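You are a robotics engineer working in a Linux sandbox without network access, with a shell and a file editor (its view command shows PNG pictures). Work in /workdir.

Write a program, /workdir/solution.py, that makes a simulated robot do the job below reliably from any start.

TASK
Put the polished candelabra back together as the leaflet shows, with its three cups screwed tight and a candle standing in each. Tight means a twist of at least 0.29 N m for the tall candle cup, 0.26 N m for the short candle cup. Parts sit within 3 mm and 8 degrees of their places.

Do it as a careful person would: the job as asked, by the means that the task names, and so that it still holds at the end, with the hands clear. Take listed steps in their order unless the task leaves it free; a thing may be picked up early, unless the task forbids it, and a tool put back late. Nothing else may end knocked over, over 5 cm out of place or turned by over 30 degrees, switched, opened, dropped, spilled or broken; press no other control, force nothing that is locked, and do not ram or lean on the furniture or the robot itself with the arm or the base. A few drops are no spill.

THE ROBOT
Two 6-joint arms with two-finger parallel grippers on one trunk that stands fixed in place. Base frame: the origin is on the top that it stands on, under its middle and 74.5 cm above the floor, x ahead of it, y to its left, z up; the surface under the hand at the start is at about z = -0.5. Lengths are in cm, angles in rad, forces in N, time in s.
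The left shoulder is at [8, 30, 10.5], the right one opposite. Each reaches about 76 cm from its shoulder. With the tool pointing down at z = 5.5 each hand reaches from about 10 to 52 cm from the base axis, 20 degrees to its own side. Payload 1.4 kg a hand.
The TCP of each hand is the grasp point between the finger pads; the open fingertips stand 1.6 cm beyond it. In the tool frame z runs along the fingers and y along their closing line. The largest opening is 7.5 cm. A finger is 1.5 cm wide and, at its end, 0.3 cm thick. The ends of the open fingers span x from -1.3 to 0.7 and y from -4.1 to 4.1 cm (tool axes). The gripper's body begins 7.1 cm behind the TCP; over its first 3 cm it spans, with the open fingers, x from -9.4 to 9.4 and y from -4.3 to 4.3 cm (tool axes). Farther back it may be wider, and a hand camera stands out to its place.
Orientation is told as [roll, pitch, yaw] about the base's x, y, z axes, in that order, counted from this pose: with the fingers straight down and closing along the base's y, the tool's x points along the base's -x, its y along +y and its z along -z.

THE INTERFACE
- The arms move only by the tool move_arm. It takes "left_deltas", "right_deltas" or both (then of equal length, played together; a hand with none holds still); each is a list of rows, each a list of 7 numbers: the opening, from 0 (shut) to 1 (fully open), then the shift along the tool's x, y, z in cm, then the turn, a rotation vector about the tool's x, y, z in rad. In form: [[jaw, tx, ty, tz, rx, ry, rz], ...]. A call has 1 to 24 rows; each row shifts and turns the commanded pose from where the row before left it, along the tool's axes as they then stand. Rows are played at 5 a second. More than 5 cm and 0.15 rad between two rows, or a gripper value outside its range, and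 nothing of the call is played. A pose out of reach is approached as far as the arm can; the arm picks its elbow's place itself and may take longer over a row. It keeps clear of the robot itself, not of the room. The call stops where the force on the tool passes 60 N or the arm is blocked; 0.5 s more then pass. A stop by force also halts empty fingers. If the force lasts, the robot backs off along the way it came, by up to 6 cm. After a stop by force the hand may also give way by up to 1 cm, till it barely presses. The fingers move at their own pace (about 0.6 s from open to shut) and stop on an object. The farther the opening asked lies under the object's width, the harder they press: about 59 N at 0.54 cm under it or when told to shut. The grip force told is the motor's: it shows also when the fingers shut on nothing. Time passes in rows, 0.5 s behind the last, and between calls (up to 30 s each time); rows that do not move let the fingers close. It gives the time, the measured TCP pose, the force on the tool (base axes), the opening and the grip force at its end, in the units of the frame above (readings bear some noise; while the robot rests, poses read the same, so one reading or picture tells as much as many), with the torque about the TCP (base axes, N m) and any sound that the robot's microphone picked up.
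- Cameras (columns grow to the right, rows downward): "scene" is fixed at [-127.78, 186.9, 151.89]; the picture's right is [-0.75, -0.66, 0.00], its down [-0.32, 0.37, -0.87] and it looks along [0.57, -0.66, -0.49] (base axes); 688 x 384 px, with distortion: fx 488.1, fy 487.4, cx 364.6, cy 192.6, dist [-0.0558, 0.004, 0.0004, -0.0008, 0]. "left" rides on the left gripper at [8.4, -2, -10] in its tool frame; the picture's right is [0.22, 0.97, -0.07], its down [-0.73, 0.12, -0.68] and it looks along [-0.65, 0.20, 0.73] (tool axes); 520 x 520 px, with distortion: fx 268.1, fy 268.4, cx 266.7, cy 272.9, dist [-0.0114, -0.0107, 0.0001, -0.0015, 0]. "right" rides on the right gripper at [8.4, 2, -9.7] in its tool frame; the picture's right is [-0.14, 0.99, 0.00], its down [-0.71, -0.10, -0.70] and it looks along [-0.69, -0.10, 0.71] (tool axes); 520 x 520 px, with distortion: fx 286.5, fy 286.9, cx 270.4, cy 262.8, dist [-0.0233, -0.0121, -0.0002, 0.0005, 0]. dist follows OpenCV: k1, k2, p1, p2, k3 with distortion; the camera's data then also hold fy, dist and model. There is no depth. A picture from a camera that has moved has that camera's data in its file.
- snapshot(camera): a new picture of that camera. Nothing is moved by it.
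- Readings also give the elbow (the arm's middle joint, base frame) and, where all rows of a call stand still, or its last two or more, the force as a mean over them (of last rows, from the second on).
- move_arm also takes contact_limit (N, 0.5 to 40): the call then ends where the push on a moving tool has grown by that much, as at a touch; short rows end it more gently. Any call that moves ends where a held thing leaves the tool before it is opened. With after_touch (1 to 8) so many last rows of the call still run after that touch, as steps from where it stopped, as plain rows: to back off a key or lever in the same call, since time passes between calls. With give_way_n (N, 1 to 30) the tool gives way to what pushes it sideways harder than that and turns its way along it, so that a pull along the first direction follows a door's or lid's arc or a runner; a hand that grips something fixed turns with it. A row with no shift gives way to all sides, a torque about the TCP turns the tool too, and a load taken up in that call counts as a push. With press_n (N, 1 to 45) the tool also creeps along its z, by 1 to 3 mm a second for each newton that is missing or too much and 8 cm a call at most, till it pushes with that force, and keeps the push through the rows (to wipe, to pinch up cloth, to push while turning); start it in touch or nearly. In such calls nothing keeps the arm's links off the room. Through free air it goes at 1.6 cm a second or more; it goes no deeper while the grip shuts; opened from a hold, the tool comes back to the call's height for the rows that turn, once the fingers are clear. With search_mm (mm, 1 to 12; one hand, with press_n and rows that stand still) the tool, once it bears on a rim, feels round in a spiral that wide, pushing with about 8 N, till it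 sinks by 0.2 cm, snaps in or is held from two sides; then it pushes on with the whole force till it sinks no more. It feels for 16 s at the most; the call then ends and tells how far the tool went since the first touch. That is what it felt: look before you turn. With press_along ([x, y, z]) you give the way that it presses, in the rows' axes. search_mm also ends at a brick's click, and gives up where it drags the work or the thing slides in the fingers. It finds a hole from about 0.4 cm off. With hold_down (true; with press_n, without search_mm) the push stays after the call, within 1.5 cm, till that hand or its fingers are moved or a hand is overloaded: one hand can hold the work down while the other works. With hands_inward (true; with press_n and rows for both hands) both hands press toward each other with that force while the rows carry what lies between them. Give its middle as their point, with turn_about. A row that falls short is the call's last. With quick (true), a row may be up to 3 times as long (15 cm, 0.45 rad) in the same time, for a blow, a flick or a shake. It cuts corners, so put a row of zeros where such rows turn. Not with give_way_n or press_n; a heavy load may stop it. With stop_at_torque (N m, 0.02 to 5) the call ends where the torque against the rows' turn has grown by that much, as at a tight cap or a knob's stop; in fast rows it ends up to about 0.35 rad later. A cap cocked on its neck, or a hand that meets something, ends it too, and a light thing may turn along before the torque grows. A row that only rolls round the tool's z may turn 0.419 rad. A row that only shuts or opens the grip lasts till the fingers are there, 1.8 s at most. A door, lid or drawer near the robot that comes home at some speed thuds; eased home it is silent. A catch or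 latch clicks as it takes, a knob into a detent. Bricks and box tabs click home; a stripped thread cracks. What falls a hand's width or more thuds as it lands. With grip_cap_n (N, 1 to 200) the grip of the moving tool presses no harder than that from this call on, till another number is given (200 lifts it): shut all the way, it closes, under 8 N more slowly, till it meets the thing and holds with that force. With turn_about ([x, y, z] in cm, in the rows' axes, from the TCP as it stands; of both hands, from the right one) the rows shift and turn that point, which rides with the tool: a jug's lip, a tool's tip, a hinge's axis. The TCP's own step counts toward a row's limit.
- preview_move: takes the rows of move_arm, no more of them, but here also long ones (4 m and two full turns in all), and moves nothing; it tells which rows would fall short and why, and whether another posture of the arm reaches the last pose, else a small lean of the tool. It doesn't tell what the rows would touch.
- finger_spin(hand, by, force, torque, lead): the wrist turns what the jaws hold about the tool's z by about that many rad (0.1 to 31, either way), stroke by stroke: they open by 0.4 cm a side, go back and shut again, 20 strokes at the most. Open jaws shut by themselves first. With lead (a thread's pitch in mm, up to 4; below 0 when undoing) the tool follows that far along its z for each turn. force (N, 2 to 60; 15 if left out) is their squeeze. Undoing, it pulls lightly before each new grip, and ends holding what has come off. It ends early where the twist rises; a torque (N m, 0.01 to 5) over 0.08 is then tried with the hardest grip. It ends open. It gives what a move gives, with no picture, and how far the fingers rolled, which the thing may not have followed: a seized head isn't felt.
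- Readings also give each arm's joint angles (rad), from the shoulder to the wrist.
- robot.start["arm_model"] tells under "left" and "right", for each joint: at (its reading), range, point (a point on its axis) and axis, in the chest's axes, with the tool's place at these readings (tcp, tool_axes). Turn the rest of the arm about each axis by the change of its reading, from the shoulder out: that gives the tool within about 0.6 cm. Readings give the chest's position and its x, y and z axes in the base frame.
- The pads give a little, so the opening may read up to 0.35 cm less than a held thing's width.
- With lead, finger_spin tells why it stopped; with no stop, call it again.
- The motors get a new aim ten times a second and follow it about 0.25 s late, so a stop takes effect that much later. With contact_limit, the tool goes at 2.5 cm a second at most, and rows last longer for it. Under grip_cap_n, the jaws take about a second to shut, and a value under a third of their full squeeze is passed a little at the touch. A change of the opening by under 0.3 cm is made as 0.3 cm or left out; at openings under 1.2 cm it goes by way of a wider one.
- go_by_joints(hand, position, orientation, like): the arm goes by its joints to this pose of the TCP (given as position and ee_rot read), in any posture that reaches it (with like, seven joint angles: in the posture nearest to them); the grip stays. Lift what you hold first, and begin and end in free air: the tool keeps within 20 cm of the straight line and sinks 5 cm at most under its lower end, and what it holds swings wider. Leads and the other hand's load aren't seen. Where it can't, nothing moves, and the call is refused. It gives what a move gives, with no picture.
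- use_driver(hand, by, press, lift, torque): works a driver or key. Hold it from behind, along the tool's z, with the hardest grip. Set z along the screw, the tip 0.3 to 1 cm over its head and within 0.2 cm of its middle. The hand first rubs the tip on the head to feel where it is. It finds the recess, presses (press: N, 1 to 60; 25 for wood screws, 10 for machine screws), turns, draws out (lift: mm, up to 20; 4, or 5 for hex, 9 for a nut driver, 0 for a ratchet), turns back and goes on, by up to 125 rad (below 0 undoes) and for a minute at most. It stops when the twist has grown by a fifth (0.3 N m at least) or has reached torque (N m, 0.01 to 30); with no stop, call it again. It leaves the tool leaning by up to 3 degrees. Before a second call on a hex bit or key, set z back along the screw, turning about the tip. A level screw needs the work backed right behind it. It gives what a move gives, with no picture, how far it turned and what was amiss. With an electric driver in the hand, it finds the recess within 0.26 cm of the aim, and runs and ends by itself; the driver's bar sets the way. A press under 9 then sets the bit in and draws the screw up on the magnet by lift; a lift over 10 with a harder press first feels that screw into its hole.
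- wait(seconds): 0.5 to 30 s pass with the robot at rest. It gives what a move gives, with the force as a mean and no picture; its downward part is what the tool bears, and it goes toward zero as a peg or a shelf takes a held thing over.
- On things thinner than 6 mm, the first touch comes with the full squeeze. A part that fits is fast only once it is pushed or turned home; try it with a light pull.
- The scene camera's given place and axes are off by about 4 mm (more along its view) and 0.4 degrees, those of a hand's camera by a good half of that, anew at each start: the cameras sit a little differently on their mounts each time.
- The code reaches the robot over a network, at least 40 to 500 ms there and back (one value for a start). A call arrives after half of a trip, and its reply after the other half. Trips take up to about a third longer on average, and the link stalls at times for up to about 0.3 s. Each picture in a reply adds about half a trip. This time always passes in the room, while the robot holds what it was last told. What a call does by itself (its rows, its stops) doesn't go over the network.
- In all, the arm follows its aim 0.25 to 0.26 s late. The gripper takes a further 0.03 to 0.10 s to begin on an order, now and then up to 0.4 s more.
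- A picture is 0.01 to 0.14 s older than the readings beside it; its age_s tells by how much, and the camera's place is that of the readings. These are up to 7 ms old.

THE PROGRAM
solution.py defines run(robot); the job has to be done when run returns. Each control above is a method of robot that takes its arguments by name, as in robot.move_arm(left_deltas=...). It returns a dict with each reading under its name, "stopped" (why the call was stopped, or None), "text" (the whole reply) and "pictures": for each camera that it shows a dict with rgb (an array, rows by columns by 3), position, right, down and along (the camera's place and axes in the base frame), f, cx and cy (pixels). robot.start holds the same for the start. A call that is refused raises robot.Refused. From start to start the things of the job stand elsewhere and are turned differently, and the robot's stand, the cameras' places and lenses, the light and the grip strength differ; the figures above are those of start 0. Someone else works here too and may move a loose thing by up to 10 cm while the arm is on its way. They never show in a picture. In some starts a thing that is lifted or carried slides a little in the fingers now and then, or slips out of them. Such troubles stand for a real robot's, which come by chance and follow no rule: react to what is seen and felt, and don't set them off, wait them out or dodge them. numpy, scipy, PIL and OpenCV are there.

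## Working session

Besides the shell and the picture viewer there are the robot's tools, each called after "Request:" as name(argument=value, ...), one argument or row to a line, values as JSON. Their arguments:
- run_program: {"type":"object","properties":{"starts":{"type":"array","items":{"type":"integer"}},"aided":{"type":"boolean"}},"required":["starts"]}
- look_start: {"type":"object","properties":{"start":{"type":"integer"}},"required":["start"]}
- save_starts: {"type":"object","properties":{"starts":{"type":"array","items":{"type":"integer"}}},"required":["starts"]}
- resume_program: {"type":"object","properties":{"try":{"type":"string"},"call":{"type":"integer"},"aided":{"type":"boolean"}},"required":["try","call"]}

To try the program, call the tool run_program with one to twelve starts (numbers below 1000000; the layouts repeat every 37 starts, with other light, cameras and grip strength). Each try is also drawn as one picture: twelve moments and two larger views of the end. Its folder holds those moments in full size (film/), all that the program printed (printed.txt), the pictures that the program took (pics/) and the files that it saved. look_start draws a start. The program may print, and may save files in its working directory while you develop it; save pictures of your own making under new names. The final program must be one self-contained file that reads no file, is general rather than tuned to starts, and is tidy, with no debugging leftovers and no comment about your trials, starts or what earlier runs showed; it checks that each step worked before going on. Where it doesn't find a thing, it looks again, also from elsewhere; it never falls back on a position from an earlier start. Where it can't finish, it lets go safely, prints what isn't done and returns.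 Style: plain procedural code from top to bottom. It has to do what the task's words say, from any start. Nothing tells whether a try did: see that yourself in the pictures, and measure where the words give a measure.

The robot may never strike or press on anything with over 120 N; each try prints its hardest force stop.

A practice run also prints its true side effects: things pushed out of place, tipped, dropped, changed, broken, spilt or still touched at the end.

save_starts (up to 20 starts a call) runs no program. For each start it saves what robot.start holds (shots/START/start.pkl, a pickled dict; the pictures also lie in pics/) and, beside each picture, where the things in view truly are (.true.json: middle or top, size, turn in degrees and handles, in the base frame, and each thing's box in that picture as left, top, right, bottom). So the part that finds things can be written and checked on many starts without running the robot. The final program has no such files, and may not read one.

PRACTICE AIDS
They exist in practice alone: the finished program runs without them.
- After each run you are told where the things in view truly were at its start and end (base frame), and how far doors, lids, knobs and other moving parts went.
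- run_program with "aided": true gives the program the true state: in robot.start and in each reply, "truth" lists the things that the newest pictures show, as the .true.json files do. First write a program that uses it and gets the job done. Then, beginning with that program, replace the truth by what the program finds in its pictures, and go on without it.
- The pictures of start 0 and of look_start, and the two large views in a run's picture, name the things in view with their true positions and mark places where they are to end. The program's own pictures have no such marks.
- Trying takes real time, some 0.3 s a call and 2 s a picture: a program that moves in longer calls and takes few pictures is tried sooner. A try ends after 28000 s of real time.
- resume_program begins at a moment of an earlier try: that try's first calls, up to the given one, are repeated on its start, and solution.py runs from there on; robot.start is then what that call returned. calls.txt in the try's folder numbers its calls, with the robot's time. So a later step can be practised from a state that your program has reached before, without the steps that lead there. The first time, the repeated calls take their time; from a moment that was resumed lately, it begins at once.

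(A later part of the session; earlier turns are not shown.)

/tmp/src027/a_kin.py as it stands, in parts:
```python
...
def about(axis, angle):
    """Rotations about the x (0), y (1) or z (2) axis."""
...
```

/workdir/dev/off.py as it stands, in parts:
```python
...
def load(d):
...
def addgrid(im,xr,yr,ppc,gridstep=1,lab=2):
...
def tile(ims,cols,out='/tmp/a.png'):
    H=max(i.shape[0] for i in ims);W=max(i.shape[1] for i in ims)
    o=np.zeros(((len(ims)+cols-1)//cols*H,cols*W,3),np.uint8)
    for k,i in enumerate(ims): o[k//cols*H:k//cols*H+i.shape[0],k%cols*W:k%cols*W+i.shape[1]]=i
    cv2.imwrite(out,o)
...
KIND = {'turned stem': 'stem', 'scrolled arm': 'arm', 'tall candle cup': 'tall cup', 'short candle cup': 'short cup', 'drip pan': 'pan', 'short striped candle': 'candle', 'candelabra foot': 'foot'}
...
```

View /tmp/a.png

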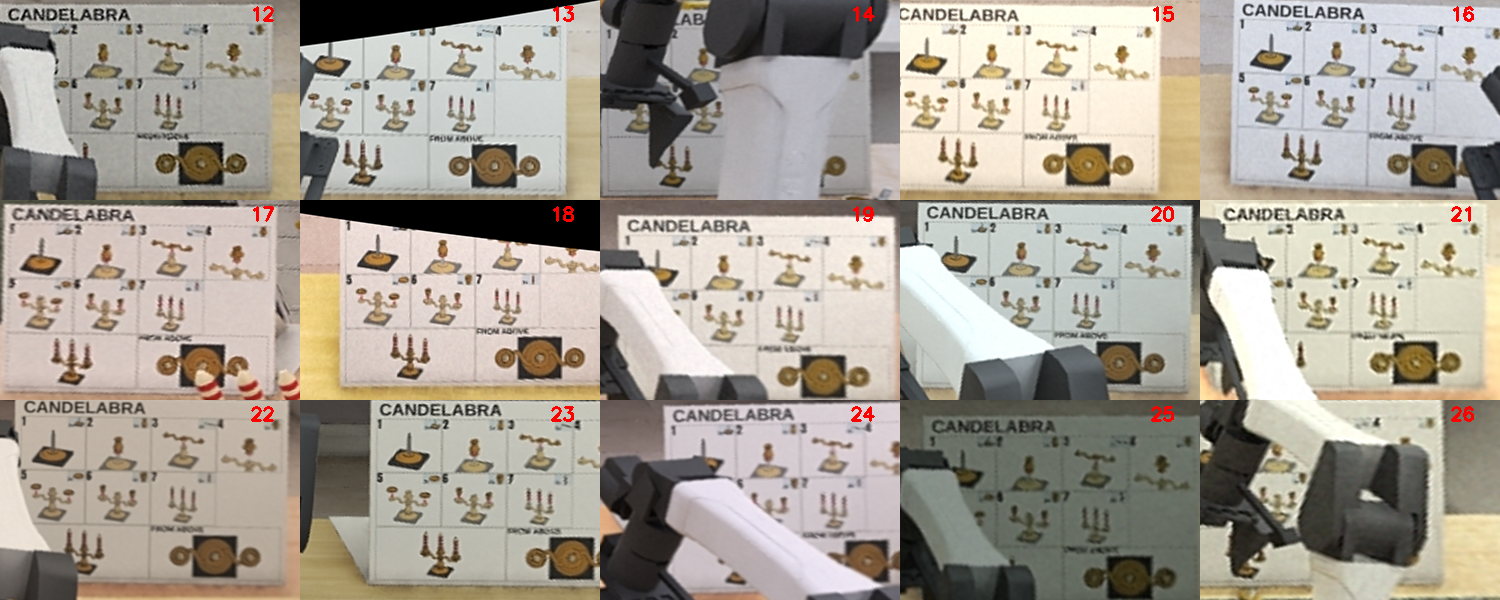

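Request:
run_program(
  starts=[17,54,21,22,23,24,25,26,37003,37006],
  aided=true,
)

```text
start 17: the program ran to its end; ended at 1652 s after 1252 calls; force stops 0; side effects: none; picture: runs/029_start17/film.png
truly, at the start (base frame, cm): turned stem middle [21.1, 41.8, 3.8], turned -173.0 degrees; scrolled arm middle [39.6, 56.5, 2.1], turned 50.0 degrees; short striped candle middle [43.5, 14.3, 6.8], turned 158.0 degrees; drip pan middle [32.8, 44.5, 1.5], turned -91.0 degrees; short striped candle middle [43.7, 8.9, 6.8], turned 59.0 degrees; drip pan middle [31.0, 22.3, 1.5], turned -11.0 degrees; short striped candle middle [43.8, 3.5, 6.8], turned 6.0 degrees; tall candle cup middle [5.5, 11.9, 2.7], turned 160.0 degrees; short candle cup middle [19.2, 52.5, 2.3], turned -165.0 degrees; short candle cup middle [18.5, 27.5, 2.3], turned 66.0 degrees; yellow t-shirt middle [24.7, -24.4, 2.2], its own corners (two of the hem, then the upper outer ends) [[19.8, -26.8, 0.3], [25.1, -23.8, 0.2], [28.2, -30.5, 0.1], [20.1, -13.0, 0.1]], the middle of its top edge [29.2, -20.8, 0.2], 22% lying open; candelabra foot middle [33.2, 33.9, 6.7], turned -89.0 degrees; green project board middle [33.2, 33.9, 1.6], turned -89.0 degrees
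truly, at the end (base frame, cm): turned stem middle [33.3, 33.9, 7.0], turned 92.0 degrees; scrolled arm middle [33.3, 33.9, 11.1], turned 85.0 degrees; short striped candle middle [34.0, 42.6, 19.2], turned -164.0 degrees; drip pan middle [34.0, 42.6, 11.7], turned -139.0 degrees; short striped candle middle [33.3, 33.9, 20.2], turned 91.0 degrees; drip pan middle [32.5, 25.3, 11.7], turned -9.0 degrees; short striped candle middle [32.5, 25.2, 19.2], turned 28.0 degrees; tall candle cup middle [33.3, 34.0, 13.8], turned -14.0 degrees; short candle cup middle [34.0, 42.6, 13.4], turned -105.0 degrees; short candle cup middle [32.5, 25.3, 13.4], turned -72.0 degrees; candelabra foot middle [33.3, 34.0, 6.7], turned -95.0 degrees

start 54: the program ran to its end; ended at 1731 s after 1302 calls; force stops 0; side effects: none; picture: runs/029_start54/film.png
truly, at the start (base frame, cm): turned stem middle [21.1, 41.8, 3.8], turned -173.0 degrees; scrolled arm middle [39.6, 56.5, 2.1], turned 50.0 degrees; short striped candle middle [43.5, 14.3, 6.8], turned 158.0 degrees; drip pan middle [32.8, 44.5, 1.5], turned -91.0 degrees; short striped candle middle [43.7, 8.9, 6.8], turned 59.0 degrees; drip pan middle [31.0, 22.3, 1.5], turned -11.0 degrees; short striped candle middle [43.8, 3.5, 6.8], turned 6.0 degrees; tall candle cup middle [5.5, 11.9, 2.7], turned 160.0 degrees; short candle cup middle [19.2, 52.5, 2.3], turned -165.0 degrees; short candle cup middle [18.5, 27.5, 2.3], turned 66.0 degrees; yellow t-shirt middle [24.7, -24.4, 2.2], its own corners (two of the hem, then the upper outer ends) [[19.8, -26.8, 0.3], [25.1, -23.8, 0.2], [28.2, -30.5, 0.1], [20.1, -13.0, 0.1]], the middle of its top edge [29.2, -20.8, 0.2], 22% lying open; candelabra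 foot middle [33.2, 33.9, 6.7], turned -89.0 degrees; green project board middle [33.2, 33.9, 1.6], turned -89.0 degrees
truly, at the end (base frame, cm): turned stem middle [33.0, 34.2, 7.0], turned 114.0 degrees; scrolled arm middle [32.9, 34.1, 11.1], turned 84.0 degrees; short striped candle middle [33.8, 42.7, 19.2], turned -161.0 degrees; drip pan middle [32.1, 25.5, 11.7], turned -17.0 degrees; short striped candle middle [33.0, 34.1, 20.2], turned 111.0 degrees; drip pan middle [33.9, 42.8, 11.7], turned -80.0 degrees; short striped candle middle [32.1, 25.5, 19.2], turned 30.0 degrees; tall candle cup middle [32.9, 34.1, 13.8], turned -20.0 degrees; short candle cup middle [33.8, 42.8, 13.4], turned 41.0 degrees; short candle cup middle [32.1, 25.5, 13.4], turned -86.0 degrees; candelabra foot middle [32.9, 34.1, 6.7], turned -95.0 degrees; green project board middle [33.2, 33.9, 1.6], turned -89.0 degrees
Taking a new look: a move was stopped: stopped in row 4 (left hand): the held thing left the tool; the commanded pose is now the measured one
Taking a new look: a move was stopped: stopped in row 7 (left hand): the held thing left the tool; the commanded pose is now the measured one

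start 21: the program ran to its end; ended at 2160 s after 1227 calls; force stops 0; side effects: none; picture: runs/029_start21/film.png
truly, at the start (base frame, cm): turned stem middle [25.4, 10.9, 2.7], turned 111.0 degrees; scrolled arm middle [35.9, 21.7, 1.0], turned 120.0 degrees; short striped candle middle [41.4, -15.8, 5.4], turned 8.0 degrees; drip pan middle [27.2, 24.6, 0.4], turned -72.0 degrees; short striped candle middle [41.9, -20.8, 5.4], turned -101.0 degrees; drip pan middle [41.2, 2.1, 0.4], turned -137.0 degrees; short striped candle middle [42.4, -25.9, 5.4], turned 58.0 degrees; tall candle cup middle [22.2, -24.9, 2.4], turned -42.0 degrees; short candle cup middle [10.3, 17.9, 0.4], turned -69.0 degrees; short candle cup middle [18.1, 2.8, 1.2], turned -126.0 degrees; candelabra foot middle [30.5, 1.8, 5.3], turned -85.0 degrees; yellow t-shirt middle [26.2, -56.9, 1.2], its own corners (two of the hem, then the upper outer ends) [[21.4, -59.7, -0.7], [26.5, -56.2, -0.8], [30.0, -62.7, -0.9], [20.7, -45.8, -0.8]], the middle of its top edge [30.4, -52.9, -0.8], 22% lying open; candelabra leaflet middle [57.7, 2.7, 12.3], turned -85.0 degrees; green project board middle [30.5, 1.8, 0.6], turned -85.0 degrees
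truly, at the end (base frame, cm): turned stem middle [31.1, 2.5, 5.6], turned 84.0 degrees; scrolled arm middle [31.1, 2.4, 9.5], turned 77.0 degrees; drip pan middle [32.9, 10.3, 10.1], turned 160.0 degrees; short striped candle middle [31.0, 2.5, 18.0], turned -5.0 degrees; drip pan middle [29.3, -5.5, 10.1], turned -85.0 degrees; short striped candle middle [29.2, -5.5, 17.0], turned 94.0 degrees; tall candle cup middle [31.0, 2.4, 12.0], turned 113.0 degrees; short candle cup middle [32.9, 10.4, 11.6], turned -144.0 degrees; short candle cup middle [29.3, -5.5, 11.6], turned -179.0 degrees
Taking a new look: the tall cup is no longer where it was
Taking a new look: a move was stopped: stopped in row 6 (left hand): the held thing left the tool; the commanded pose is now the measured one
Taking a new look: a move was stopped: stopped in row 4 (left hand): the held thing left the tool; the commanded pose is now the measured one

start 22: the program ran to its end; ended at 1337 s after 1077 calls; force stops 0; side effects: none; picture: runs/029_start22/film.png
truly, at the start (base frame, cm): turned stem middle [15.9, 0.0, 2.5], turned 148.0 degrees; scrolled arm middle [38.4, 15.1, 1.6], turned -124.0 degrees; short striped candle middle [50.0, -21.2, 6.3], turned 79.0 degrees; drip pan middle [39.1, -13.0, 1.0], turned -11.0 degrees; short striped candle middle [50.7, -26.5, 6.3], turned 77.0 degrees; drip pan middle [36.9, -26.3, 1.0], turned 36.0 degrees; short striped candle middle [51.4, -31.8, 6.3], turned 127.0 degrees; tall candle cup middle [40.5, -33.9, 3.1], turned -139.0 degrees; short candle cup middle [19.4, 15.3, 1.8], turned -165.0 degrees; short candle cup middle [25.5, -19.6, 1.8], turned -91.0 degrees; green project board middle [37.7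, -3.2, 1.2], turned -82.0 degrees; candelabra foot middle [37.7, -3.2, 6.1], turned -82.0 degrees; yellow t-shirt middle [35.8, -62.1, 1.7], its own corners (two of the hem, then the upper outer ends) [[31.1, -65.0, -0.1], [36.1, -61.4, -0.3], [39.8, -67.7, -0.3], [29.9, -51.3, -0.3]], the middle of its top edge [39.8, -58.0, -0.3], 22% lying open; candelabra leaflet middle [66.5, -0.7, 12.8], turned -83.0 degrees
truly, at the end (base frame, cm): turned stem middle [37.5, -2.9, 6.5], turned 97.0 degrees; scrolled arm middle [37.4, -2.9, 10.5], turned -88.0 degrees; short striped candle middle [37.1, 5.7, 18.4], turned 120.0 degrees; drip pan middle [37.1, 5.7, 11.1], turned -57.0 degrees; short striped candle middle [37.4, -2.8, 19.5], turned 125.0 degrees; drip pan middle [37.8, -11.4, 11.1], turned 17.0 degrees; short striped candle middle [37.7, -11.4, 18.4], turned 170.0 degrees; tall candle cup middle [37.4, -2.9, 13.2], turned 25.0 degrees; short candle cup middle [37.1, 5.7, 12.8], turned -138.0 degrees; short candle cup middle [37.7, -11.4, 12.8], turned -143.0 degrees
truly, parts that move: citrus press lever turns from 0 (shut) to 62 (open) degrees: -0 at the start, -0 to -0 on the way, -0 at the end
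Taking a new look: the pan is no longer where it was

start 23: the program ran to its end; ended at 212 s after 85 calls; force stops 0; side effects: none; picture: runs/029_start23/film.png
truly, at the start (base frame, cm): turned stem middle [17.6, -11.6, 2.0], turned -176.0 degrees; scrolled arm middle [42.7, 13.3, 1.2], turned 111.0 degrees; short striped candle middle [48.9, -26.8, 5.7], turned 155.0 degrees; drip pan middle [46.6, -13.7, 0.6], turned -152.0 degrees; short striped candle middle [49.9, -31.9, 5.7], turned -102.0 degrees; drip pan middle [41.6, -20.5, 0.6], turned -75.0 degrees; short striped candle middle [50.8, -37.0, 5.7], turned -14.0 degrees; tall candle cup middle [29.4, -39.4, 2.6], turned 138.0 degrees; short candle cup middle [19.6, 16.3, 1.4], turned 1.0 degrees; short candle cup middle [40.0, -37.7, 1.4], turned -61.0 degrees; yellow t-shirt middle [37.3, -68.9, 1.4], its own corners (two of the hem, then the upper outer ends) [[32.8, -72.1, -0.5], [37.6, -68.2, -0.6], [41.6, -74.3, -0.7], [30.8, -58.4, -0.6]], the middle of its top edge [41.1, -64.6, -0.6], 22% lying open; candelabra foot middle [36.1, -10.0, 5.6], turned -79.0 degrees; green project board middle [36.1, -10.0, 0.8], turned -79.0 degrees
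truly, at the end (base frame, cm): turned stem middle [17.6, -11.6, 2.0], turned -176.0 degrees; scrolled arm middle [42.7, 13.3, 1.2], turned 111.0 degrees; short striped candle middle [48.9, -26.8, 5.7], turned 155.0 degrees; drip pan middle [46.6, -13.7, 0.6], turned -152.0 degrees; short striped candle middle [49.9, -31.9, 5.7], turned -102.0 degrees; drip pan middle [41.6, -20.5, 0.6], turned -75.0 degrees; short striped candle middle [50.8, -37.0, 5.7], turned -14.0 degrees; tall candle cup middle [29.4, -39.4, 2.6], turned 138.0 degrees; short candle cup middle [19.6, 16.3, 1.4], turned 1.0 degrees; short candle cup middle [40.0, -37.7, 1.4], turned -61.0 degrees; candelabra foot middle [36.1, -10.0, 5.6], turned -79.0 degrees; green project board middle [36.1, -10.0, 0.8], turned -79.0 degrees; candelabra leaflet middle [66.5, -13.3, 12.5], turned -80.0 degrees
truly, parts that move: citrus press lever turns from 0 (shut) to 62 (open) degrees: -0 at the start, -0 to -0 on the way, -0 at the end
Taking a new look: there is no free way for the left arm
Taking a new look: there is no free way for the left arm
Taking a new look: there is no free way for the left arm
Taking a new look: there is no free way for the left arm
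Not done: stem, arm, tall cup, left pan, right pan, left cup, right cup, left candle, middle candle, right candle

start 24: the program ran to its end; ended at 1443 s after 1098 calls; force stops 0; side effects: none; picture: runs/029_start24/film.png
truly, at the start (base frame, cm): turned stem middle [26.1, -7.1, 3.7], turned -132.0 degrees; scrolled arm middle [46.5, 18.7, 2.0], turned -55.0 degrees; short striped candle middle [43.2, -21.1, 6.5], turned 22.0 degrees; drip pan middle [49.7, 2.2, 1.4], turned -32.0 degrees; short striped candle middle [42.5, -26.3, 6.5], turned 156.0 degrees; drip pan middle [36.8, -17.4, 1.4], turned -117.0 degrees; short striped candle middle [41.8, -31.5, 6.5], turned -74.0 degrees; short candle cup middle [27.2, 20.3, 2.2], turned 68.0 degrees; short candle cup middle [15.5, -5.9, 1.3], turned 68.0 degrees; candelabra leaflet middle [63.0, -12.8, 13.2], turned -97.0 degrees; green project board middle [36.5, -1.0, 1.5], turned -98.0 degrees; candelabra foot middle [36.5, -1.0, 6.4], turned -98.0 degrees; yellow t-shirt middle [18.6, -57.0, 2.2], its own corners (two of the hem, then the upper outer ends) [[13.3, -58.6, 0.3], [19.1, -56.5, 0.1], [20.9, -63.6, 0.1], [15.9, -45.0, 0.1]], the middle of its top edge [23.6, -54.2, 0.2], 22% lying open; tumbler middle [40.3, 71.2, 22.3], turned 172.0 degrees
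truly, at the end (base frame, cm): turned stem middle [37.1, -0.6, 6.7], turned -114.0 degrees; scrolled arm middle [37.0, -0.6, 10.7], turned -110.0 degrees; short striped candle middle [39.9, 7.3, 18.4], turned 94.0 degrees; drip pan middle [39.8, 7.2, 11.3], turned -23.0 degrees; short striped candle middle [37.1, -0.6, 19.4], turned -87.0 degrees; drip pan middle [34.3, -8.5, 11.3], turned -50.0 degrees; short striped candle middle [34.3, -8.4, 18.4], turned -29.0 degrees; tall candle cup middle [37.1, -0.6, 13.3], turned -117.0 degrees; short candle cup middle [39.8, 7.3, 12.9], turned -67.0 degrees; short candle cup middle [34.2, -8.5, 12.9], turned -43.0 degrees
Taking a new look: the stem is no longer where it was

start 25: the program ran to its end; ended at 1620 s after 1096 calls; force stops 0; side effects: none; picture: runs/029_start25/film.png
truly, at the start (base frame, cm): turned stem middle [23.7, 2.8, 2.8], turned -91.0 degrees; scrolled arm middle [42.8, 15.0, 1.1], turned -94.0 degrees; short striped candle middle [44.3, -17.4, 5.6], turned -11.0 degrees; drip pan middle [37.2, 21.9, 0.5], turned -92.0 degrees; short striped candle middle [44.5, -22.5, 5.6], turned -44.0 degrees; drip pan middle [36.4, -10.3, 0.5], turned -30.0 degrees; short striped candle middle [44.7, -27.6, 5.6], turned 103.0 degrees; tall candle cup middle [16.0, -1.0, 1.7], turned -111.0 degrees; short candle cup middle [23.0, 18.0, 1.3], turned 20.0 degrees; short candle cup middle [21.9, -20.1, 1.3], turned -115.0 degrees; candelabra foot middle [34.2, 0.9, 5.4], turned -88.0 degrees; green project board middle [34.2, 0.9, 0.7], turned -88.0 degrees; yellow t-shirt middle [26.7, -57.4, 1.3], its own corners (two of the hem, then the upper outer ends) [[21.8, -59.9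, -0.6], [27.1, -56.8, -0.7], [30.3, -63.5, -0.8], [21.9, -46.1, -0.7]], the middle of its top edge [31.2, -53.7, -0.7], 22% lying open; candelabra leaflet middle [61.8, 0.0, 12.4], turned -89.0 degrees; tumbler middle [26.0, 70.4, 21.1], turned -167.0 degrees
truly, at the end (base frame, cm): turned stem middle [34.5, 0.6, 5.8], turned 168.0 degrees; scrolled arm middle [34.4, 0.7, 9.7], turned -99.0 degrees; short striped candle middle [34.4, 0.7, 18.3], turned 16.0 degrees; drip pan middle [33.2, -7.4, 10.3], turned -36.0 degrees; short striped candle middle [33.2, -7.4, 17.3], turned 140.0 degrees; tall candle cup middle [34.4, 0.7, 12.2], turned -134.0 degrees; short candle cup middle [33.2, -7.4, 11.8], turned -145.0 degrees; tumbler middle [26.0, 70.4, 21.1], turned -167.0 degrees
Taking a new look: a move was stopped: stopped in row 7 (left hand): the held thing left the tool; the commanded pose is now the measured one

start 26: the program ran to its end; ended at 1643 s after 1052 calls; force stops 0; side effects: none; picture: runs/029_start26/film.png
truly, at the start (base frame, cm): turned stem middle [23.8, 2.5, 3.6], turned 173.0 degrees; scrolled arm middle [38.4, 16.4, 1.8], turned 5.0 degrees; short striped candle middle [46.5, -19.1, 6.5], turned -179.0 degrees; drip pan middle [33.0, 9.1, 1.3], turned -180.0 degrees; short striped candle middle [47.2, -24.4, 6.5], turned 65.0 degrees; drip pan middle [37.1, -16.9, 1.3], turned 50.0 degrees; short striped candle middle [47.9, -29.7, 6.5], turned -147.0 degrees; tall candle cup middle [21.4, -11.8, 3.3], turned -73.0 degrees; short candle cup middle [26.1, 29.1, 2.1], turned -1.0 degrees; short candle cup middle [28.4, -21.0, 2.1], turned 84.0 degrees; green project board middle [34.4, -1.0,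 1.4], turned -83.0 degrees; candelabra foot middle [34.4, -1.0, 6.4], turned -83.0 degrees; candelabra leaflet middle [62.3, 6.5, 13.1], turned -82.0 degrees; yellow t-shirt middle [32.0, -59.8, 2.0], its own corners (two of the hem, then the upper outer ends) [[27.3, -62.8, 0.1], [32.3, -59.2, 0.0], [36.0, -65.6, -0.1], [26.2, -49.0, -0.1]], the middle of its top edge [36.1, -55.8, 0.0], 22% lying open
truly, at the end (base frame, cm): turned stem middle [34.7, -0.7, 6.7], turned 175.0 degrees; scrolled arm middle [34.7, -0.7, 10.8], turned -92.0 degrees; short striped candle middle [34.9, 7.9, 18.7], turned -118.0 degrees; drip pan middle [34.9, 7.8, 11.4], turned 153.0 degrees; short striped candle middle [34.7, -0.7, 19.7], turned 116.0 degrees; tall candle cup middle [34.7, -0.7, 13.4], turned 153.0 degrees; short candle cup middle [34.9, 7.9, 13.0], turned 174.0 degrees; citrus press lever middle [34.9, 77.7, 53.2], turned to -0.0 degrees (shut 0.0, open 62.0)
truly, parts that move: citrus press lever turns from 0 (shut) to 62 (open) degrees: -0 at the start, -0 to -0 on the way, -0 at the end

start 37003: the program ran to its end; ended at 1233 s after 711 calls; force stops 0; side effects: cand cup0 is still touched; cand cup0 was turned back after it was tightened; picture: runs/029_start37003/film.png
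truly, at the start (base frame, cm): turned stem middle [24.1, 3.0, 3.4], turned -160.0 degrees; scrolled arm middle [48.3, 18.3, 1.6], turned -133.0 degrees; short striped candle middle [41.2, -19.0, 6.3], turned 74.0 degrees; drip pan middle [34.1, -8.5, 1.0], turned 7.0 degrees; short striped candle middle [40.3, -24.3, 6.3], turned 56.0 degrees; drip pan middle [49.3, 0.1, 1.0], turned -115.0 degrees; short striped candle middle [39.5, -29.7, 6.3], turned 50.0 degrees; tall candle cup middle [20.9, -25.1, 3.1], turned 68.0 degrees; short candle cup middle [24.2, 32.1, 1.8], turned 72.0 degrees; short candle cup middle [10.5, -16.0, 1.0], turned -45.0 degrees; candelabra leaflet middle [60.8, -14.8, 12.8], turned -99.0 degrees; candelabra foot middle [34.7, 1.8, 6.2], turned -99.0 degrees; green project board middle [34.7, 1.8, 1.2], turned -99.0 degrees; yellow t-shirt middle [15.6, -53.8, 1.7], its own corners (two of the hem, then the upper outer ends) [[10.3, -55.3, -0.1], [16.1, -53.3, -0.3], [17.9, -60.5, -0.3], [13.2, -41.8, -0.3]], the middle of its top edge [20.7, -51.1, -0.3], 22% lying open; tumbler middle [40.0, 73.9, 21.3], turned 171.0 degrees
truly, at the end (base frame, cm): turned stem middle [20.8, -31.4, 20.4], turned 119.0 degrees; scrolled arm middle [21.0, -32.3, 24.4], turned -123.0 degrees; short striped candle middle [43.3, -18.6, 6.3], turned 71.0 degrees; drip pan middle [41.2, 0.5, 1.0], turned -70.0 degrees; short striped candle middle [42.5, -23.8, 6.3], turned 46.0 degrees; drip pan middle [50.8, 0.7, 1.0], turned -113.0 degrees; short striped candle middle [41.8, -29.1, 6.3], turned 48.0 degrees; tall candle cup middle [21.2, -32.9, 27.4], turned 67.0 degrees; short candle cup middle [24.9, 32.1, 1.8], turned 73.0 degrees; short candle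 cup middle [10.5, -16.0, 1.0], turned -45.0 degrees; candelabra foot middle [20.9, -31.3, 20.1], turned 58.0 degrees; yellow t-shirt middle [15.6, -53.8, 1.7], its own corners (two of the hem, then the upper outer ends) [[10.3, -55.3, -0.1], [16.1, -53.3, -0.3], [17.9, -60.5, -0.3], [13.2, -41.8, -0.3]], the middle of its top edge [20.7, -51.1, -0.3], 22% lying open
Taking a new look: dropped
Taking a new look: a move was stopped: stopped in row 4 (right hand): the held thing left the tool; the commanded pose is now the measured one
Taking a new look: dropped
Taking a new look: a move was stopped: stopped in row 5 (left hand): the held thing left the tool; the commanded pose is now the measured one
Taking a new look: dropped
Taking a new look: the right arm did not get where it was sent
Taking a new look: the right arm did not get where it was sent
Taking a new look: the right arm did not get where it was sent
Taking a new look: the right arm did not get where it was sent
Not done: tall cup, left pan, right pan, left cup, right cup, left candle, middle candle, right candle

start 37006: the program ran to its end; ended at 940 s after 472 calls; force stops 0; side effects: none; picture: runs/029_start37006/film.png
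truly, at the start (base frame, cm): turned stem middle [20.6, -19.5, 3.6], turned -15.0 degrees; scrolled arm middle [38.2, 19.0, 1.8], turned 134.0 degrees; short striped candle middle [45.8, -17.6, 6.5], turned -61.0 degrees; drip pan middle [28.4, 21.0, 1.2], turned -175.0 degrees; short striped candle middle [46.6, -23.0, 6.5], turned 71.0 degrees; drip pan middle [45.7, -9.1, 1.2], turned 33.0 degrees; short striped candle middle [47.4, -28.3, 6.5], turned -96.0 degrees; tall candle cup middle [24.5, -4.8, 3.3], turned 4.0 degrees; short candle cup middle [19.0, 16.7, 2.0], turned -100.0 degrees; short candle cup middle [20.3, -0.7, 2.0], turned 130.0 degrees; candelabra foot middle [33.2, 0.4, 6.3], turned -82.0 degrees; yellow t-shirt middle [32.0, -58.5, 1.9], its own corners (two of the hem, then the upper outer ends) [[27.4, -61.5, 0.0], [32.3, -57.8, -0.1], [36.1, -64.1, -0.2], [26.0, -47.8, -0.1]], the middle of its top edge [36.0, -54.3, -0.1], 22% lying open; green project board middle [33.2, 0.4, 1.3], turned -82.0 degrees; candelabra leaflet middle [61.0, 4.5, 13.0], turned -82.0 degrees
truly, at the end (base frame, cm): turned stem middle [33.3, 0.4, 6.7], turned 2.0 degrees; scrolled arm middle [33.2, 0.4, 10.8], turned 98.0 degrees; short striped candle middle [45.8, -17.6, 6.5], turned -61.0 degrees; drip pan middle [28.4, 21.0, 1.2], turned -175.0 degrees; short striped candle middle [46.6, -23.0, 6.5], turned 71.0 degrees; drip pan middle [45.7, -9.1, 1.2], turned 33.0 degrees; short striped candle middle [47.4, -28.3, 6.5], turned -96.0 degrees; tall candle cup middle [24.5, -4.8, 3.3], turned 4.0 degrees; short candle cup middle [19.0, 16.7, 2.0], turned -100.0 degrees; short candle cup middle [20.3, -0.7, 2.0], turned 130.0 degrees
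Taking a new look: dropped
Taking a new look: a move was stopped: stopped in row 5 (right hand): the held thing left the tool; the commanded pose is now the measured one
Taking a new look: dropped
Taking a new look: no stem was found
Taking a new look: no stem was found
Taking a new look: no stem was found
Not done: stem, arm, tall cup, left pan, right pan, left cup, right cup, left candle, middle candle, right candle
```

```bash
cd /workdir/dev; ./ev 029_start370 'STOCK|\] seat|found (stem|arm|tall)|plan|held|shut|pick look' 210
```

```text
== 029_start37003
38 STOCK ['candle likely .81', 'candle likely .80', 'candle likely .80', 'arm resting .85', 'stem resting .96', 'short cup resting .91', 'pan resting .85', 'pan resting .84', 'tall cup resting .83', 'short cup 
38 found stem [23.34 3.18 3.74] [0. 0. 1.]
38 found arm [47.65 18.52 2.06] [.01 -0. 1.]
38 found tall cup [20.12 -25.06 3.27] [0. 0. 1.]
39 plan stem left [2.2 -.1 .4 3.5 0. .6 0.] -.8 here -.0 slant .0 refused 0 None
42 pick look stem 16 .89 [.03 .02 -.04] [-.1 -.3 .3]
46 pick look stem 17 .87 [.2 -.01 -.04] [-0. -.1 .3]
50 shut [.07 -0. .03] lag [-.03 .08 -.1] F [-.6 -.6 .2] T [0. .03 -.02] w 3.50 g 52
52 held 18 .86 [-.02 .08 -0.] [-.3 -.4 -1.1]
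52 DROP pick_up [23.48 3.52 8.34]
54 TROUBLE stem dropped 
92 STOCK ['candle likely .80', 'candle likely .76', 'candle likely .76', 'arm resting .85', 'stem resting .94', 'tall cup resting .92', 'short cup resting .90', 'short cup resting .92', 'pan resting .85', 'pan 
92 found stem [22.87 4.65 3.8] [.01 .01 1.]
92 found arm [47.6 18.49 2.2] [.02 -0. 1.]
92 found tall cup [20.07 -25. 3.3] [0. -0. 1.]
93 plan stem right [2.2 -.1 .4 3.5 0. .6 0.] -.8 here -.0 slant .0 refused 0 None
96 pick look stem 35 .90 [.12 -.07 -.06] [.3 -.1 -2.3]
100 pick look stem 36 .85 [-.09 .06 -.03] [-.4 .3 3.3]
103 shut [-.03 -.02 -.1] lag [.12 -.02 -.13] F [.5 -.2 0.] T [-.02 -.03 .02] w 3.58 g 52
105 held 37 .93 [-.1 -.07 .08] [-3.5 2.6 -1.]
106 SAID stopped in row 4 (right hand): the held thing left the tool
106 TROUBLE stem a move was stopped: stopped in row 4 (right hand): the held thing left the tool
180 STOCK ['candle likely .76', 'candle likely .72', 'candle likely .71', 'arm resting .86', 'short cup resting .91', 'tall cup resting .87', 'short cup resting .88', 'stem resting .85', 'pan resting .83', 'pan
180 found stem [24.64 14.2 2.49] [.87 .48 -.08]
180 found arm [47.57 18.45 2.12] [.01 0. 1.]
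180 found tall cup [20.14 -25.01 3.28] [-0. -0. 1.]
181 plan stem left [2.2 -.1 .4 3.5 0. 1. 0.] -3.2 here -2.2 slant .0 refused 0 None
183 pick look stem 70 .87 [0. 0. .07] [-.9 .9 .2]
187 pick look stem 71 .80 [.11 .06 .04] [-.4 -.1 -.1]
189 shut [.08 .01 .01] lag [.08 .12 .04] F [-.4 .7 .3] T [.01 0. -.02] w 3.62 g 52
191 held 72 .94 [-.01 0. .2] [-2.8 1.1 .4]
197 held 73 .59 [.04 -.1 .03] [-2.2 -2.3 -4.9]
201 held 75 .64 [-.03 .06 -.09] [1.5 -.3 .6]
228 held 77 .84 [-.01 .02 -.02] [.6 1.5 -1.7]
238 plan arm left [.95 .15 1. 2.7 0. .6 0.] -3.3 here -.1 slant .0 refused 0 None
240 pick look arm 81 .79 [-.06 -.07 -.01] [.6 .1 .4]
244 pick look arm 82 .73 [-.02 .02 -.04] [.6 .2 .1]
248 shut [-.02 0. -.06] lag [-.01 .04 .03] F [-1.1 .2 .2] T [.05 .04 -.02] w 2.71 g 52
250 held 83 .76 [.09 .09 .07] [.3 .7 -.2]
251 DROP sweep [45.16 17.56 17.27]
252 SAID None heard: thud
253 TROUBLE arm dropped 
291 seat stem .79 [-.04 -0. .17] [.4 .5 .9]
291 STOCK ['candle likely .80', 'candle likely .77', 'candle likely .76', 'arm resting .85', 'short cup resting .92', 'short cup resting .91', 'tall cup resting .85', 'pan resting .84', 'pan resting .78']
291 found arm [45.04 17.94 2.14] [.01 0. 1.]
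291 found tall cup [20.18 -25.1 3.19] [-.01 0. 1.]
292 plan arm left [.95 .15 1. 2.7 0. .6 0.] -3.3 here -.0 slant .0 refused 0 None
294 pick look arm 100 .73 [-.22 -.02 -0.] [.5 -.1 .3]
298 pick look arm 101 .76 [.1 -0. -.07] [.3 -.4 -.2]
304 shut [.09 .08 .06] lag [.13 .19 -.13] F [1. .1 .3] T [.01 -.03 .03] w 2.69 g 52
305 SAID stopped in row 5 (left hand): the held thing left the tool
305 TROUBLE arm a move was stopped: stopped in row 5 (left hand): the held thing left the tool
378 seat stem .92 [-.17 -.1 .17] [-.7 2.1 1.]
378 STOCK ['candle likely .76', 'candle likely .72', 'candle likely .69', 'arm resting .85', 'short cup resting .90', 'short cup resting .86', 'pan resting .84', 'tall cup resting .83', 'pan resting .75']
378 found arm [44.57 18.01 1.97] [0. -.01 1.]
378 found tall cup [20.09 -25.01 3.31] [-0. -0. 1.]
379 plan arm left [.95 .15 1. 2.7 0. .6 0.] -3.3 here -.0 slant .0 refused 0 None
381 pick look arm 134 .71 [-.11 .05 .07] [.5 -.1 .2]
386 pick look arm 135 .72 [-.03 .01 .02] [.2 0. -0.]
390 shut [.03 -.06 .02] lag [.1 -.1 -.05] F [.3 .5 -.3] T [-.03 -.07 -.01] w 2.69 g 52
392 held 136 .76 [-.04 -.01 .05] [-0. .1 -.1]
397 held 137 .78 [-.01 .01 -.02] [.1 .4 0.]
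401 held 139 .77 [-.04 .04 -.04] [.2 -.2 -.1]
419 held 141 .77 [-.02 .03 .02] [.1 -0. -.2]
427 plan tall cup right [4.5 -.25 .6 2.9 0. .6 0.] -.1 here -.1 slant .0 refused 0 None
429 pick look tall cup 145 .90 [.14 .08 -0.] [.1 .1 -.4]
432 pick look tall cup 146 .80 [-0. -.09 -.01] [.2 .4 .8]
435 shut [.05 .02 -0.] lag [.1 -.02 -.05] F [.3 -.5 .9] T [.05 .03 0.] w 3.00 g 52
437 held 147 .79 [-.02 .03 -.02] [-.7 -1.7 .8]
443 held 148 .77 [-.17 -.11 .08] [-.6 1.5 .6]
446 held 150 .74 [-0. -.01 -.07] [-.2 .1 1.]
451 DROP line_up [34.01 1.94 15.49]
453 TROUBLE tall cup dropped 
456 suppressed the tall cup cannot be put down as it is held
459 suppressed the right arm did not get where it was sent
459 suppressed the tall cup cannot be put down as it is held
464 suppressed the right arm did not get where it was sent
466 suppressed the tall cup cannot be put down as it is held
469 suppressed the right arm did not get where it was sent
469 suppressed the tall cup cannot be put down as it is held
472 suppressed the right arm did not get where it was sent
472 suppressed the tall cup cannot be put down as it is held
475 suppressed the right arm did not get where it was sent
475 suppressed the tall cup cannot be put down as it is held
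478 suppressed the right arm did not get where it was sent
480 suppressed the tall cup cannot be put down as it is held
483 suppressed the right arm did not get where it was sent
483 suppressed the tall cup cannot be put down as it is held
486 suppressed the right arm did not get where it was sent
506 TROUBLE tall cup the right arm did not get where it was sent 
507 suppressed the tall cup cannot be put down as it is held
510 suppressed the right arm did not get where it was sent
510 suppressed the tall cup cannot be put down as it is held
513 suppressed the right arm did not get where it was sent
518 suppressed the tall cup cannot be put down as it is held
521 suppressed the right arm did not get where it was sent
521 suppressed the tall cup cannot be put down as it is held
524 suppressed the right arm did not get where it was sent
524 suppressed the tall cup cannot be put down as it is held
527 suppressed the right arm did not get where it was sent
527 suppressed the tall cup cannot be put down as it is held
530 suppressed the right arm did not get where it was sent
533 suppressed the tall cup cannot be put down as it is held
536 suppressed the right arm did not get where it was sent
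536 suppressed the tall cup cannot be put down as it is held
539 suppressed the right arm did not get where it was sent
575 TROUBLE tall cup the right arm did not get where it was sent 
576 suppressed the tall cup cannot be put down as it is held
579 suppressed the right arm did not get where it was sent
579 suppressed the tall cup cannot be put down as it is held
582 suppressed the right arm did not get where it was sent
585 suppressed the tall cup cannot be put down as it is held
588 suppressed the right arm did not get where it was sent
588 suppressed the tall cup cannot be put down as it is held
591 suppressed the right arm did not get where it was sent
591 suppressed the tall cup cannot be put down as it is held
594 suppressed the right arm did not get where it was sent
594 suppressed the tall cup cannot be put down as it is held
597 suppressed the right arm did not get where it was sent
600 suppressed the tall cup cannot be put down as it is held
603 suppressed the right arm did not get where it was sent
603 suppressed the tall cup cannot be put down as it is held
606 suppressed the right arm did not get where it was sent
644 TROUBLE tall cup the right arm did not get where it was sent 
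645 suppressed the tall cup cannot be put down as it is held
648 suppressed the right arm did not get where it was sent
648 suppressed the tall cup cannot be put down as it is held
651 suppressed the right arm did not get where it was sent
654 suppressed the tall cup cannot be put down as it is held
657 suppressed the right arm did not get where it was sent
657 suppressed the tall cup cannot be put down as it is held
660 suppressed the right arm did not get where it was sent
660 suppressed the tall cup cannot be put down as it is held
663 suppressed the right arm did not get where it was sent
663 suppressed the tall cup cannot be put down as it is held
665 suppressed the right arm did not get where it was sent
668 suppressed the tall cup cannot be put down as it is held
671 suppressed the right arm did not get where it was sent
671 suppressed the tall cup cannot be put down as it is held
673 suppressed the right arm did not get where it was sent
711 TROUBLE tall cup the right arm did not get where it was sent 
711 END ['tall cup', 'left pan', 'right pan', 'left cup', 'right cup', 'left candle', 'middle candle', 'right candle'] ['stem', 'stem', 'arm', 'arm', 'tall cup', 'tall cup', 'tall cup', 'tall cup', 'tall cup']
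== 029_start37006
38 STOCK ['candle likely .76', 'candle likely .73', 'candle likely .67', 'arm resting .92', 'stem resting .98', 'tall cup resting .98', 'short cup resting .89', 'pan resting .87', 'pan resting .87', 'short cup 
38 found stem [19.99 -19.89 4.03] [0. 0. 1.]
38 found arm [37.45 18.79 2.48] [0. 0. 1.]
38 found tall cup [23.77 -5.12 3.78] [.01 -0. 1.]
39 plan stem left [2.2 -.1 .4 3.5 0. .6 0.] -.8 here -.0 slant .0 refused 0 None
42 pick look stem 16 .92 [-.03 0. .06] [.2 -0. 1.7]
48 pick look stem 17 .82 [-.03 -.01 .07] [-.6 -.1 -3.4]
52 shut [-.07 .04 -.07] lag [.11 .15 -.5] F [.1 -1. -.4] T [.03 0. -.02] w 3.58 g 59
54 held 18 .79 [.08 -.18 .12] [-3.4 -1.3 1.8]
55 DROP sweep [33.45 -8.9 22.43]
56 SAID None heard: thud
57 TROUBLE stem dropped 
96 STOCK ['candle likely .71', 'candle likely .70', 'candle likely .64', 'arm resting .91', 'tall cup resting .97', 'stem resting .94', 'pan resting .86', 'short cup resting .86', 'short cup resting .85', 'pan 
96 found stem [35.41 -11.16 4.1] [-0. 0. 1.]
96 found arm [37.45 18.77 2.51] [0. .01 1.]
96 found tall cup [23.74 -5.1 3.79] [.01 -0. 1.]
97 plan stem right [2.2 -.1 .4 3.5 0. .6 0.] -.8 here -.0 slant .0 refused 0 None
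100 pick look stem 35 .86 [-.07 .14 -.01] [.2 .1 1.4]
104 pick look stem 36 .77 [.09 -.04 -.05] [.2 -0. 2.2]
106 shut [-.1 -.02 -.19] lag [-.02 -.06 -.14] F [.9 1. .1] T [-.02 .02 -.03] w 3.60 g 58
108 held 37 .87 [.18 .1 .23] [.6 -2.4 4.4]
109 SAID stopped in row 5 (right hand): the held thing left the tool
109 TROUBLE stem a move was stopped: stopped in row 5 (right hand): the held thing left the tool
180 STOCK ['candle likely .69', 'arm resting .89', 'tall cup resting .94', 'pan resting .87', 'short cup resting .85', 'short cup resting .85', 'stem resting .78', 'pan resting .76', 'candle anyhow .68', 'candl
180 found stem [40.41 -12.81 2.73] [.92 -.39 -.05]
180 found arm [37.42 18.77 2.51] [-.01 -.01 1.]
180 found tall cup [23.79 -5.12 3.79] [-0. 0. 1.]
181 plan stem left [2.2 -.1 .4 3.5 0. 2.2 0.] -6.5 here -1.1 slant .0 refused 0 (([16.77, 22.43, 3.04]), ([.5 , .86, -.1]))
183 pick look stem 68 .84 [-.05 -.14 .21] [1. 1.9 1.3]
190 pick look stem 69 .76 [-.03 .09 .18] [.2 .5 .6]
194 shut [-0. -0. .24] lag [.01 -.09 .08] F [-1.5 1.8 -1.2] T [-.01 -.02 .02] w 3.62 g 59
196 held 70 .86 [-.13 .06 -.2] [-.5 .7 -.4]
200 held 71 .92 [-0. -.05 .02] [-.7 -1.1 .6]
203 held 73 .90 [-.01 -.03 .02] [-.4 -.7 .3]
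213 plan stem left [2.2 -.1 .4 3.5 0. 1.1 0.] -2.4 here -.3 slant .0 refused 0 None
215 pick look stem 77 .88 [-.09 -.21 -0.] [.5 .2 -0.]
219 pick look stem 78 .79 [.01 .02 -.01] [1.3 -.4 -.4]
222 shut [.06 .11 -.01] lag [-.02 -.03 .06] F [-.2 .3 .5] T [.01 .01 -.01] w 3.62 g 59
224 held 79 .80 [-.08 -.15 .15] [.4 2.7 .1]
231 held 80 .74 [-.02 -.02 -.02] [.7 .3 1.1]
235 held 82 .82 [0. .01 0.] [.1 -.1 -3.5]
262 held 84 .80 [-.05 .07 -.04] [1.2 .8 .3]
271 plan arm left [.95 .15 1. 2.7 0. .6 0.] -3.3 here -.1 slant .0 refused 0 None
273 pick look arm 88 .74 [-.16 -.12 -.04] [.1 .3 -.1]
280 pick look arm 89 .67 [.11 .16 -.01] [.1 -.4 .2]
286 shut [.01 -.04 .01] lag [-.03 .05 .03] F [1. 0. 1.2] T [-.02 .07 -.02] w 2.71 g 58
288 held 90 .71 [-.01 -.01 .02] [.7 -.3 -.1]
293 held 91 .75 [-.04 -.01 -.06] [-.5 2.2 -.1]
297 held 93 .71 [-.01 .02 -.03] [0. .1 -.1]
300 DROP line_up [32.54 .11 14.57]
302 TROUBLE arm dropped 
342 seat stem .42 [-.23 -.04 -.06] [-.7 3.3 .8]
342 STOCK ['candle likely .73', 'candle likely .72', 'candle likely .67', 'tall cup resting .94', 'pan resting .88', 'short cup resting .86', 'short cup resting .86', 'pan resting .78']
342 found tall cup [23.79 -5.08 3.8] [-0. 0. 1.]
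342 TROUBLE stem no stem was found 
405 STOCK ['candle likely .66', 'candle likely .65', 'candle likely .63', 'tall cup resting .96', 'pan resting .91', 'short cup resting .86', 'short cup resting .83', 'pan resting .78']
405 found tall cup [23.75 -5.07 3.86] [-.01 -0. 1.]
405 TROUBLE stem no stem was found 
472 STOCK ['candle likely .69', 'candle likely .67', 'candle likely .64', 'tall cup resting .93', 'short cup resting .87', 'pan resting .83', 'short cup resting .81', 'pan resting .79']
472 found tall cup [23.73 -5.1 3.75] [-0. 0. 1.]
472 TROUBLE stem no stem was found 
472 END ['stem', 'arm', 'tall cup', 'left pan', 'right pan', 'left cup', 'right cup', 'left candle', 'middle candle', 'right candle'] ['stem', 'stem', 'arm', 'stem', 'stem', 'stem']
```

```bash
cd /workdir/dev; cat > /tmp/o.py <<'E'
import cv2,numpy as np,json,sys,glob
exec(open('/workdir/dev/off.py').read())
ims=[]
seen={}
for f in glob.glob('/workdir/shots/*/pics/*.true.json'):
    j=json.load(open(f)); j=j if isinstance(j,list) else j['things']
    jb=json.load(open(f.rsplit('_',1)[0]+'_scene.true.json')); jb=jb if isinstance(jb,list) else jb['things']
    b=[t for t in jb if t['name']=='green project board']
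    if not b: continue
    b=b[0]
    for t in j:
        if t['name'] not in KIND: seen.setdefault(t['name'],[]).append(np.r_[(np.array(t['centre'])-[*b['centre'][:2],b['foot_top_z'][0]])@about(2,np.radians(b['yaw'])),t.get('size',[0,0,0])])
for n,a in seen.items(): print(n,len(a),np.min(a,0)[:3].round(),np.max(a,0).round())
for s,z in (('17',16),('54',16),('0',16),('17',0),('8',0),('5',0)):
    d='/workdir/shots/%s/pics/000_scene'%s
    c=json.load(open(d+'.json')); j=json.load(open(d+'.true.json')); j=j if isinstance(j,list) else j['things']
    b=[t for t in j if t['name']=='green project board'][0]; R=about(2,np.radians(b['yaw']))
    v,u=np.mgrid[60:-60:-.5,-110:130:.5]
    P=np.stack([u,v,0*u+z],-1)@R.T+[*b['centre'][:2],b['foot_top_z'][0]]
    X=(P-c['position'])@np.c_[c['right'],c['down'],c['along']]
    uv=cv2.projectPoints(X.reshape(-1,3),np.zeros(3),np.zeros(3),np.array([[c['f'],0,c['cx']],[0,c['fy'],c['cy']],[0,0,1]]),np.array(c['dist'],float))[0].reshape(*u.shape,2).astype('f4')
    ims.append(addgrid(cv2.remap(cv2.imread(d+'.png'),uv,None,cv2.INTER_CUBIC),(-110,130),(-60,60),2,10))
tile(ims,3)
E
python3 /tmp/o.py
```

```text
candelabra leaflet 87 [-4. 27. 13.] [12. 29. 13. 42. 19. 26.]
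green project board 105 [0. 0. 2.] [ 0.  0.  2. 69. 34.  3.]
yellow t-shirt 105 [ 58. -10.   2.] [58. -9.  2.  0.  0.  0.]
tumbler 21 [-75.  -7.  22.] [-65.  -3.  22.   8.   8.  11.]
citrus press 3 [-76.  13.  31.] [-76.  13.  31.  14.  18.  28.]
```

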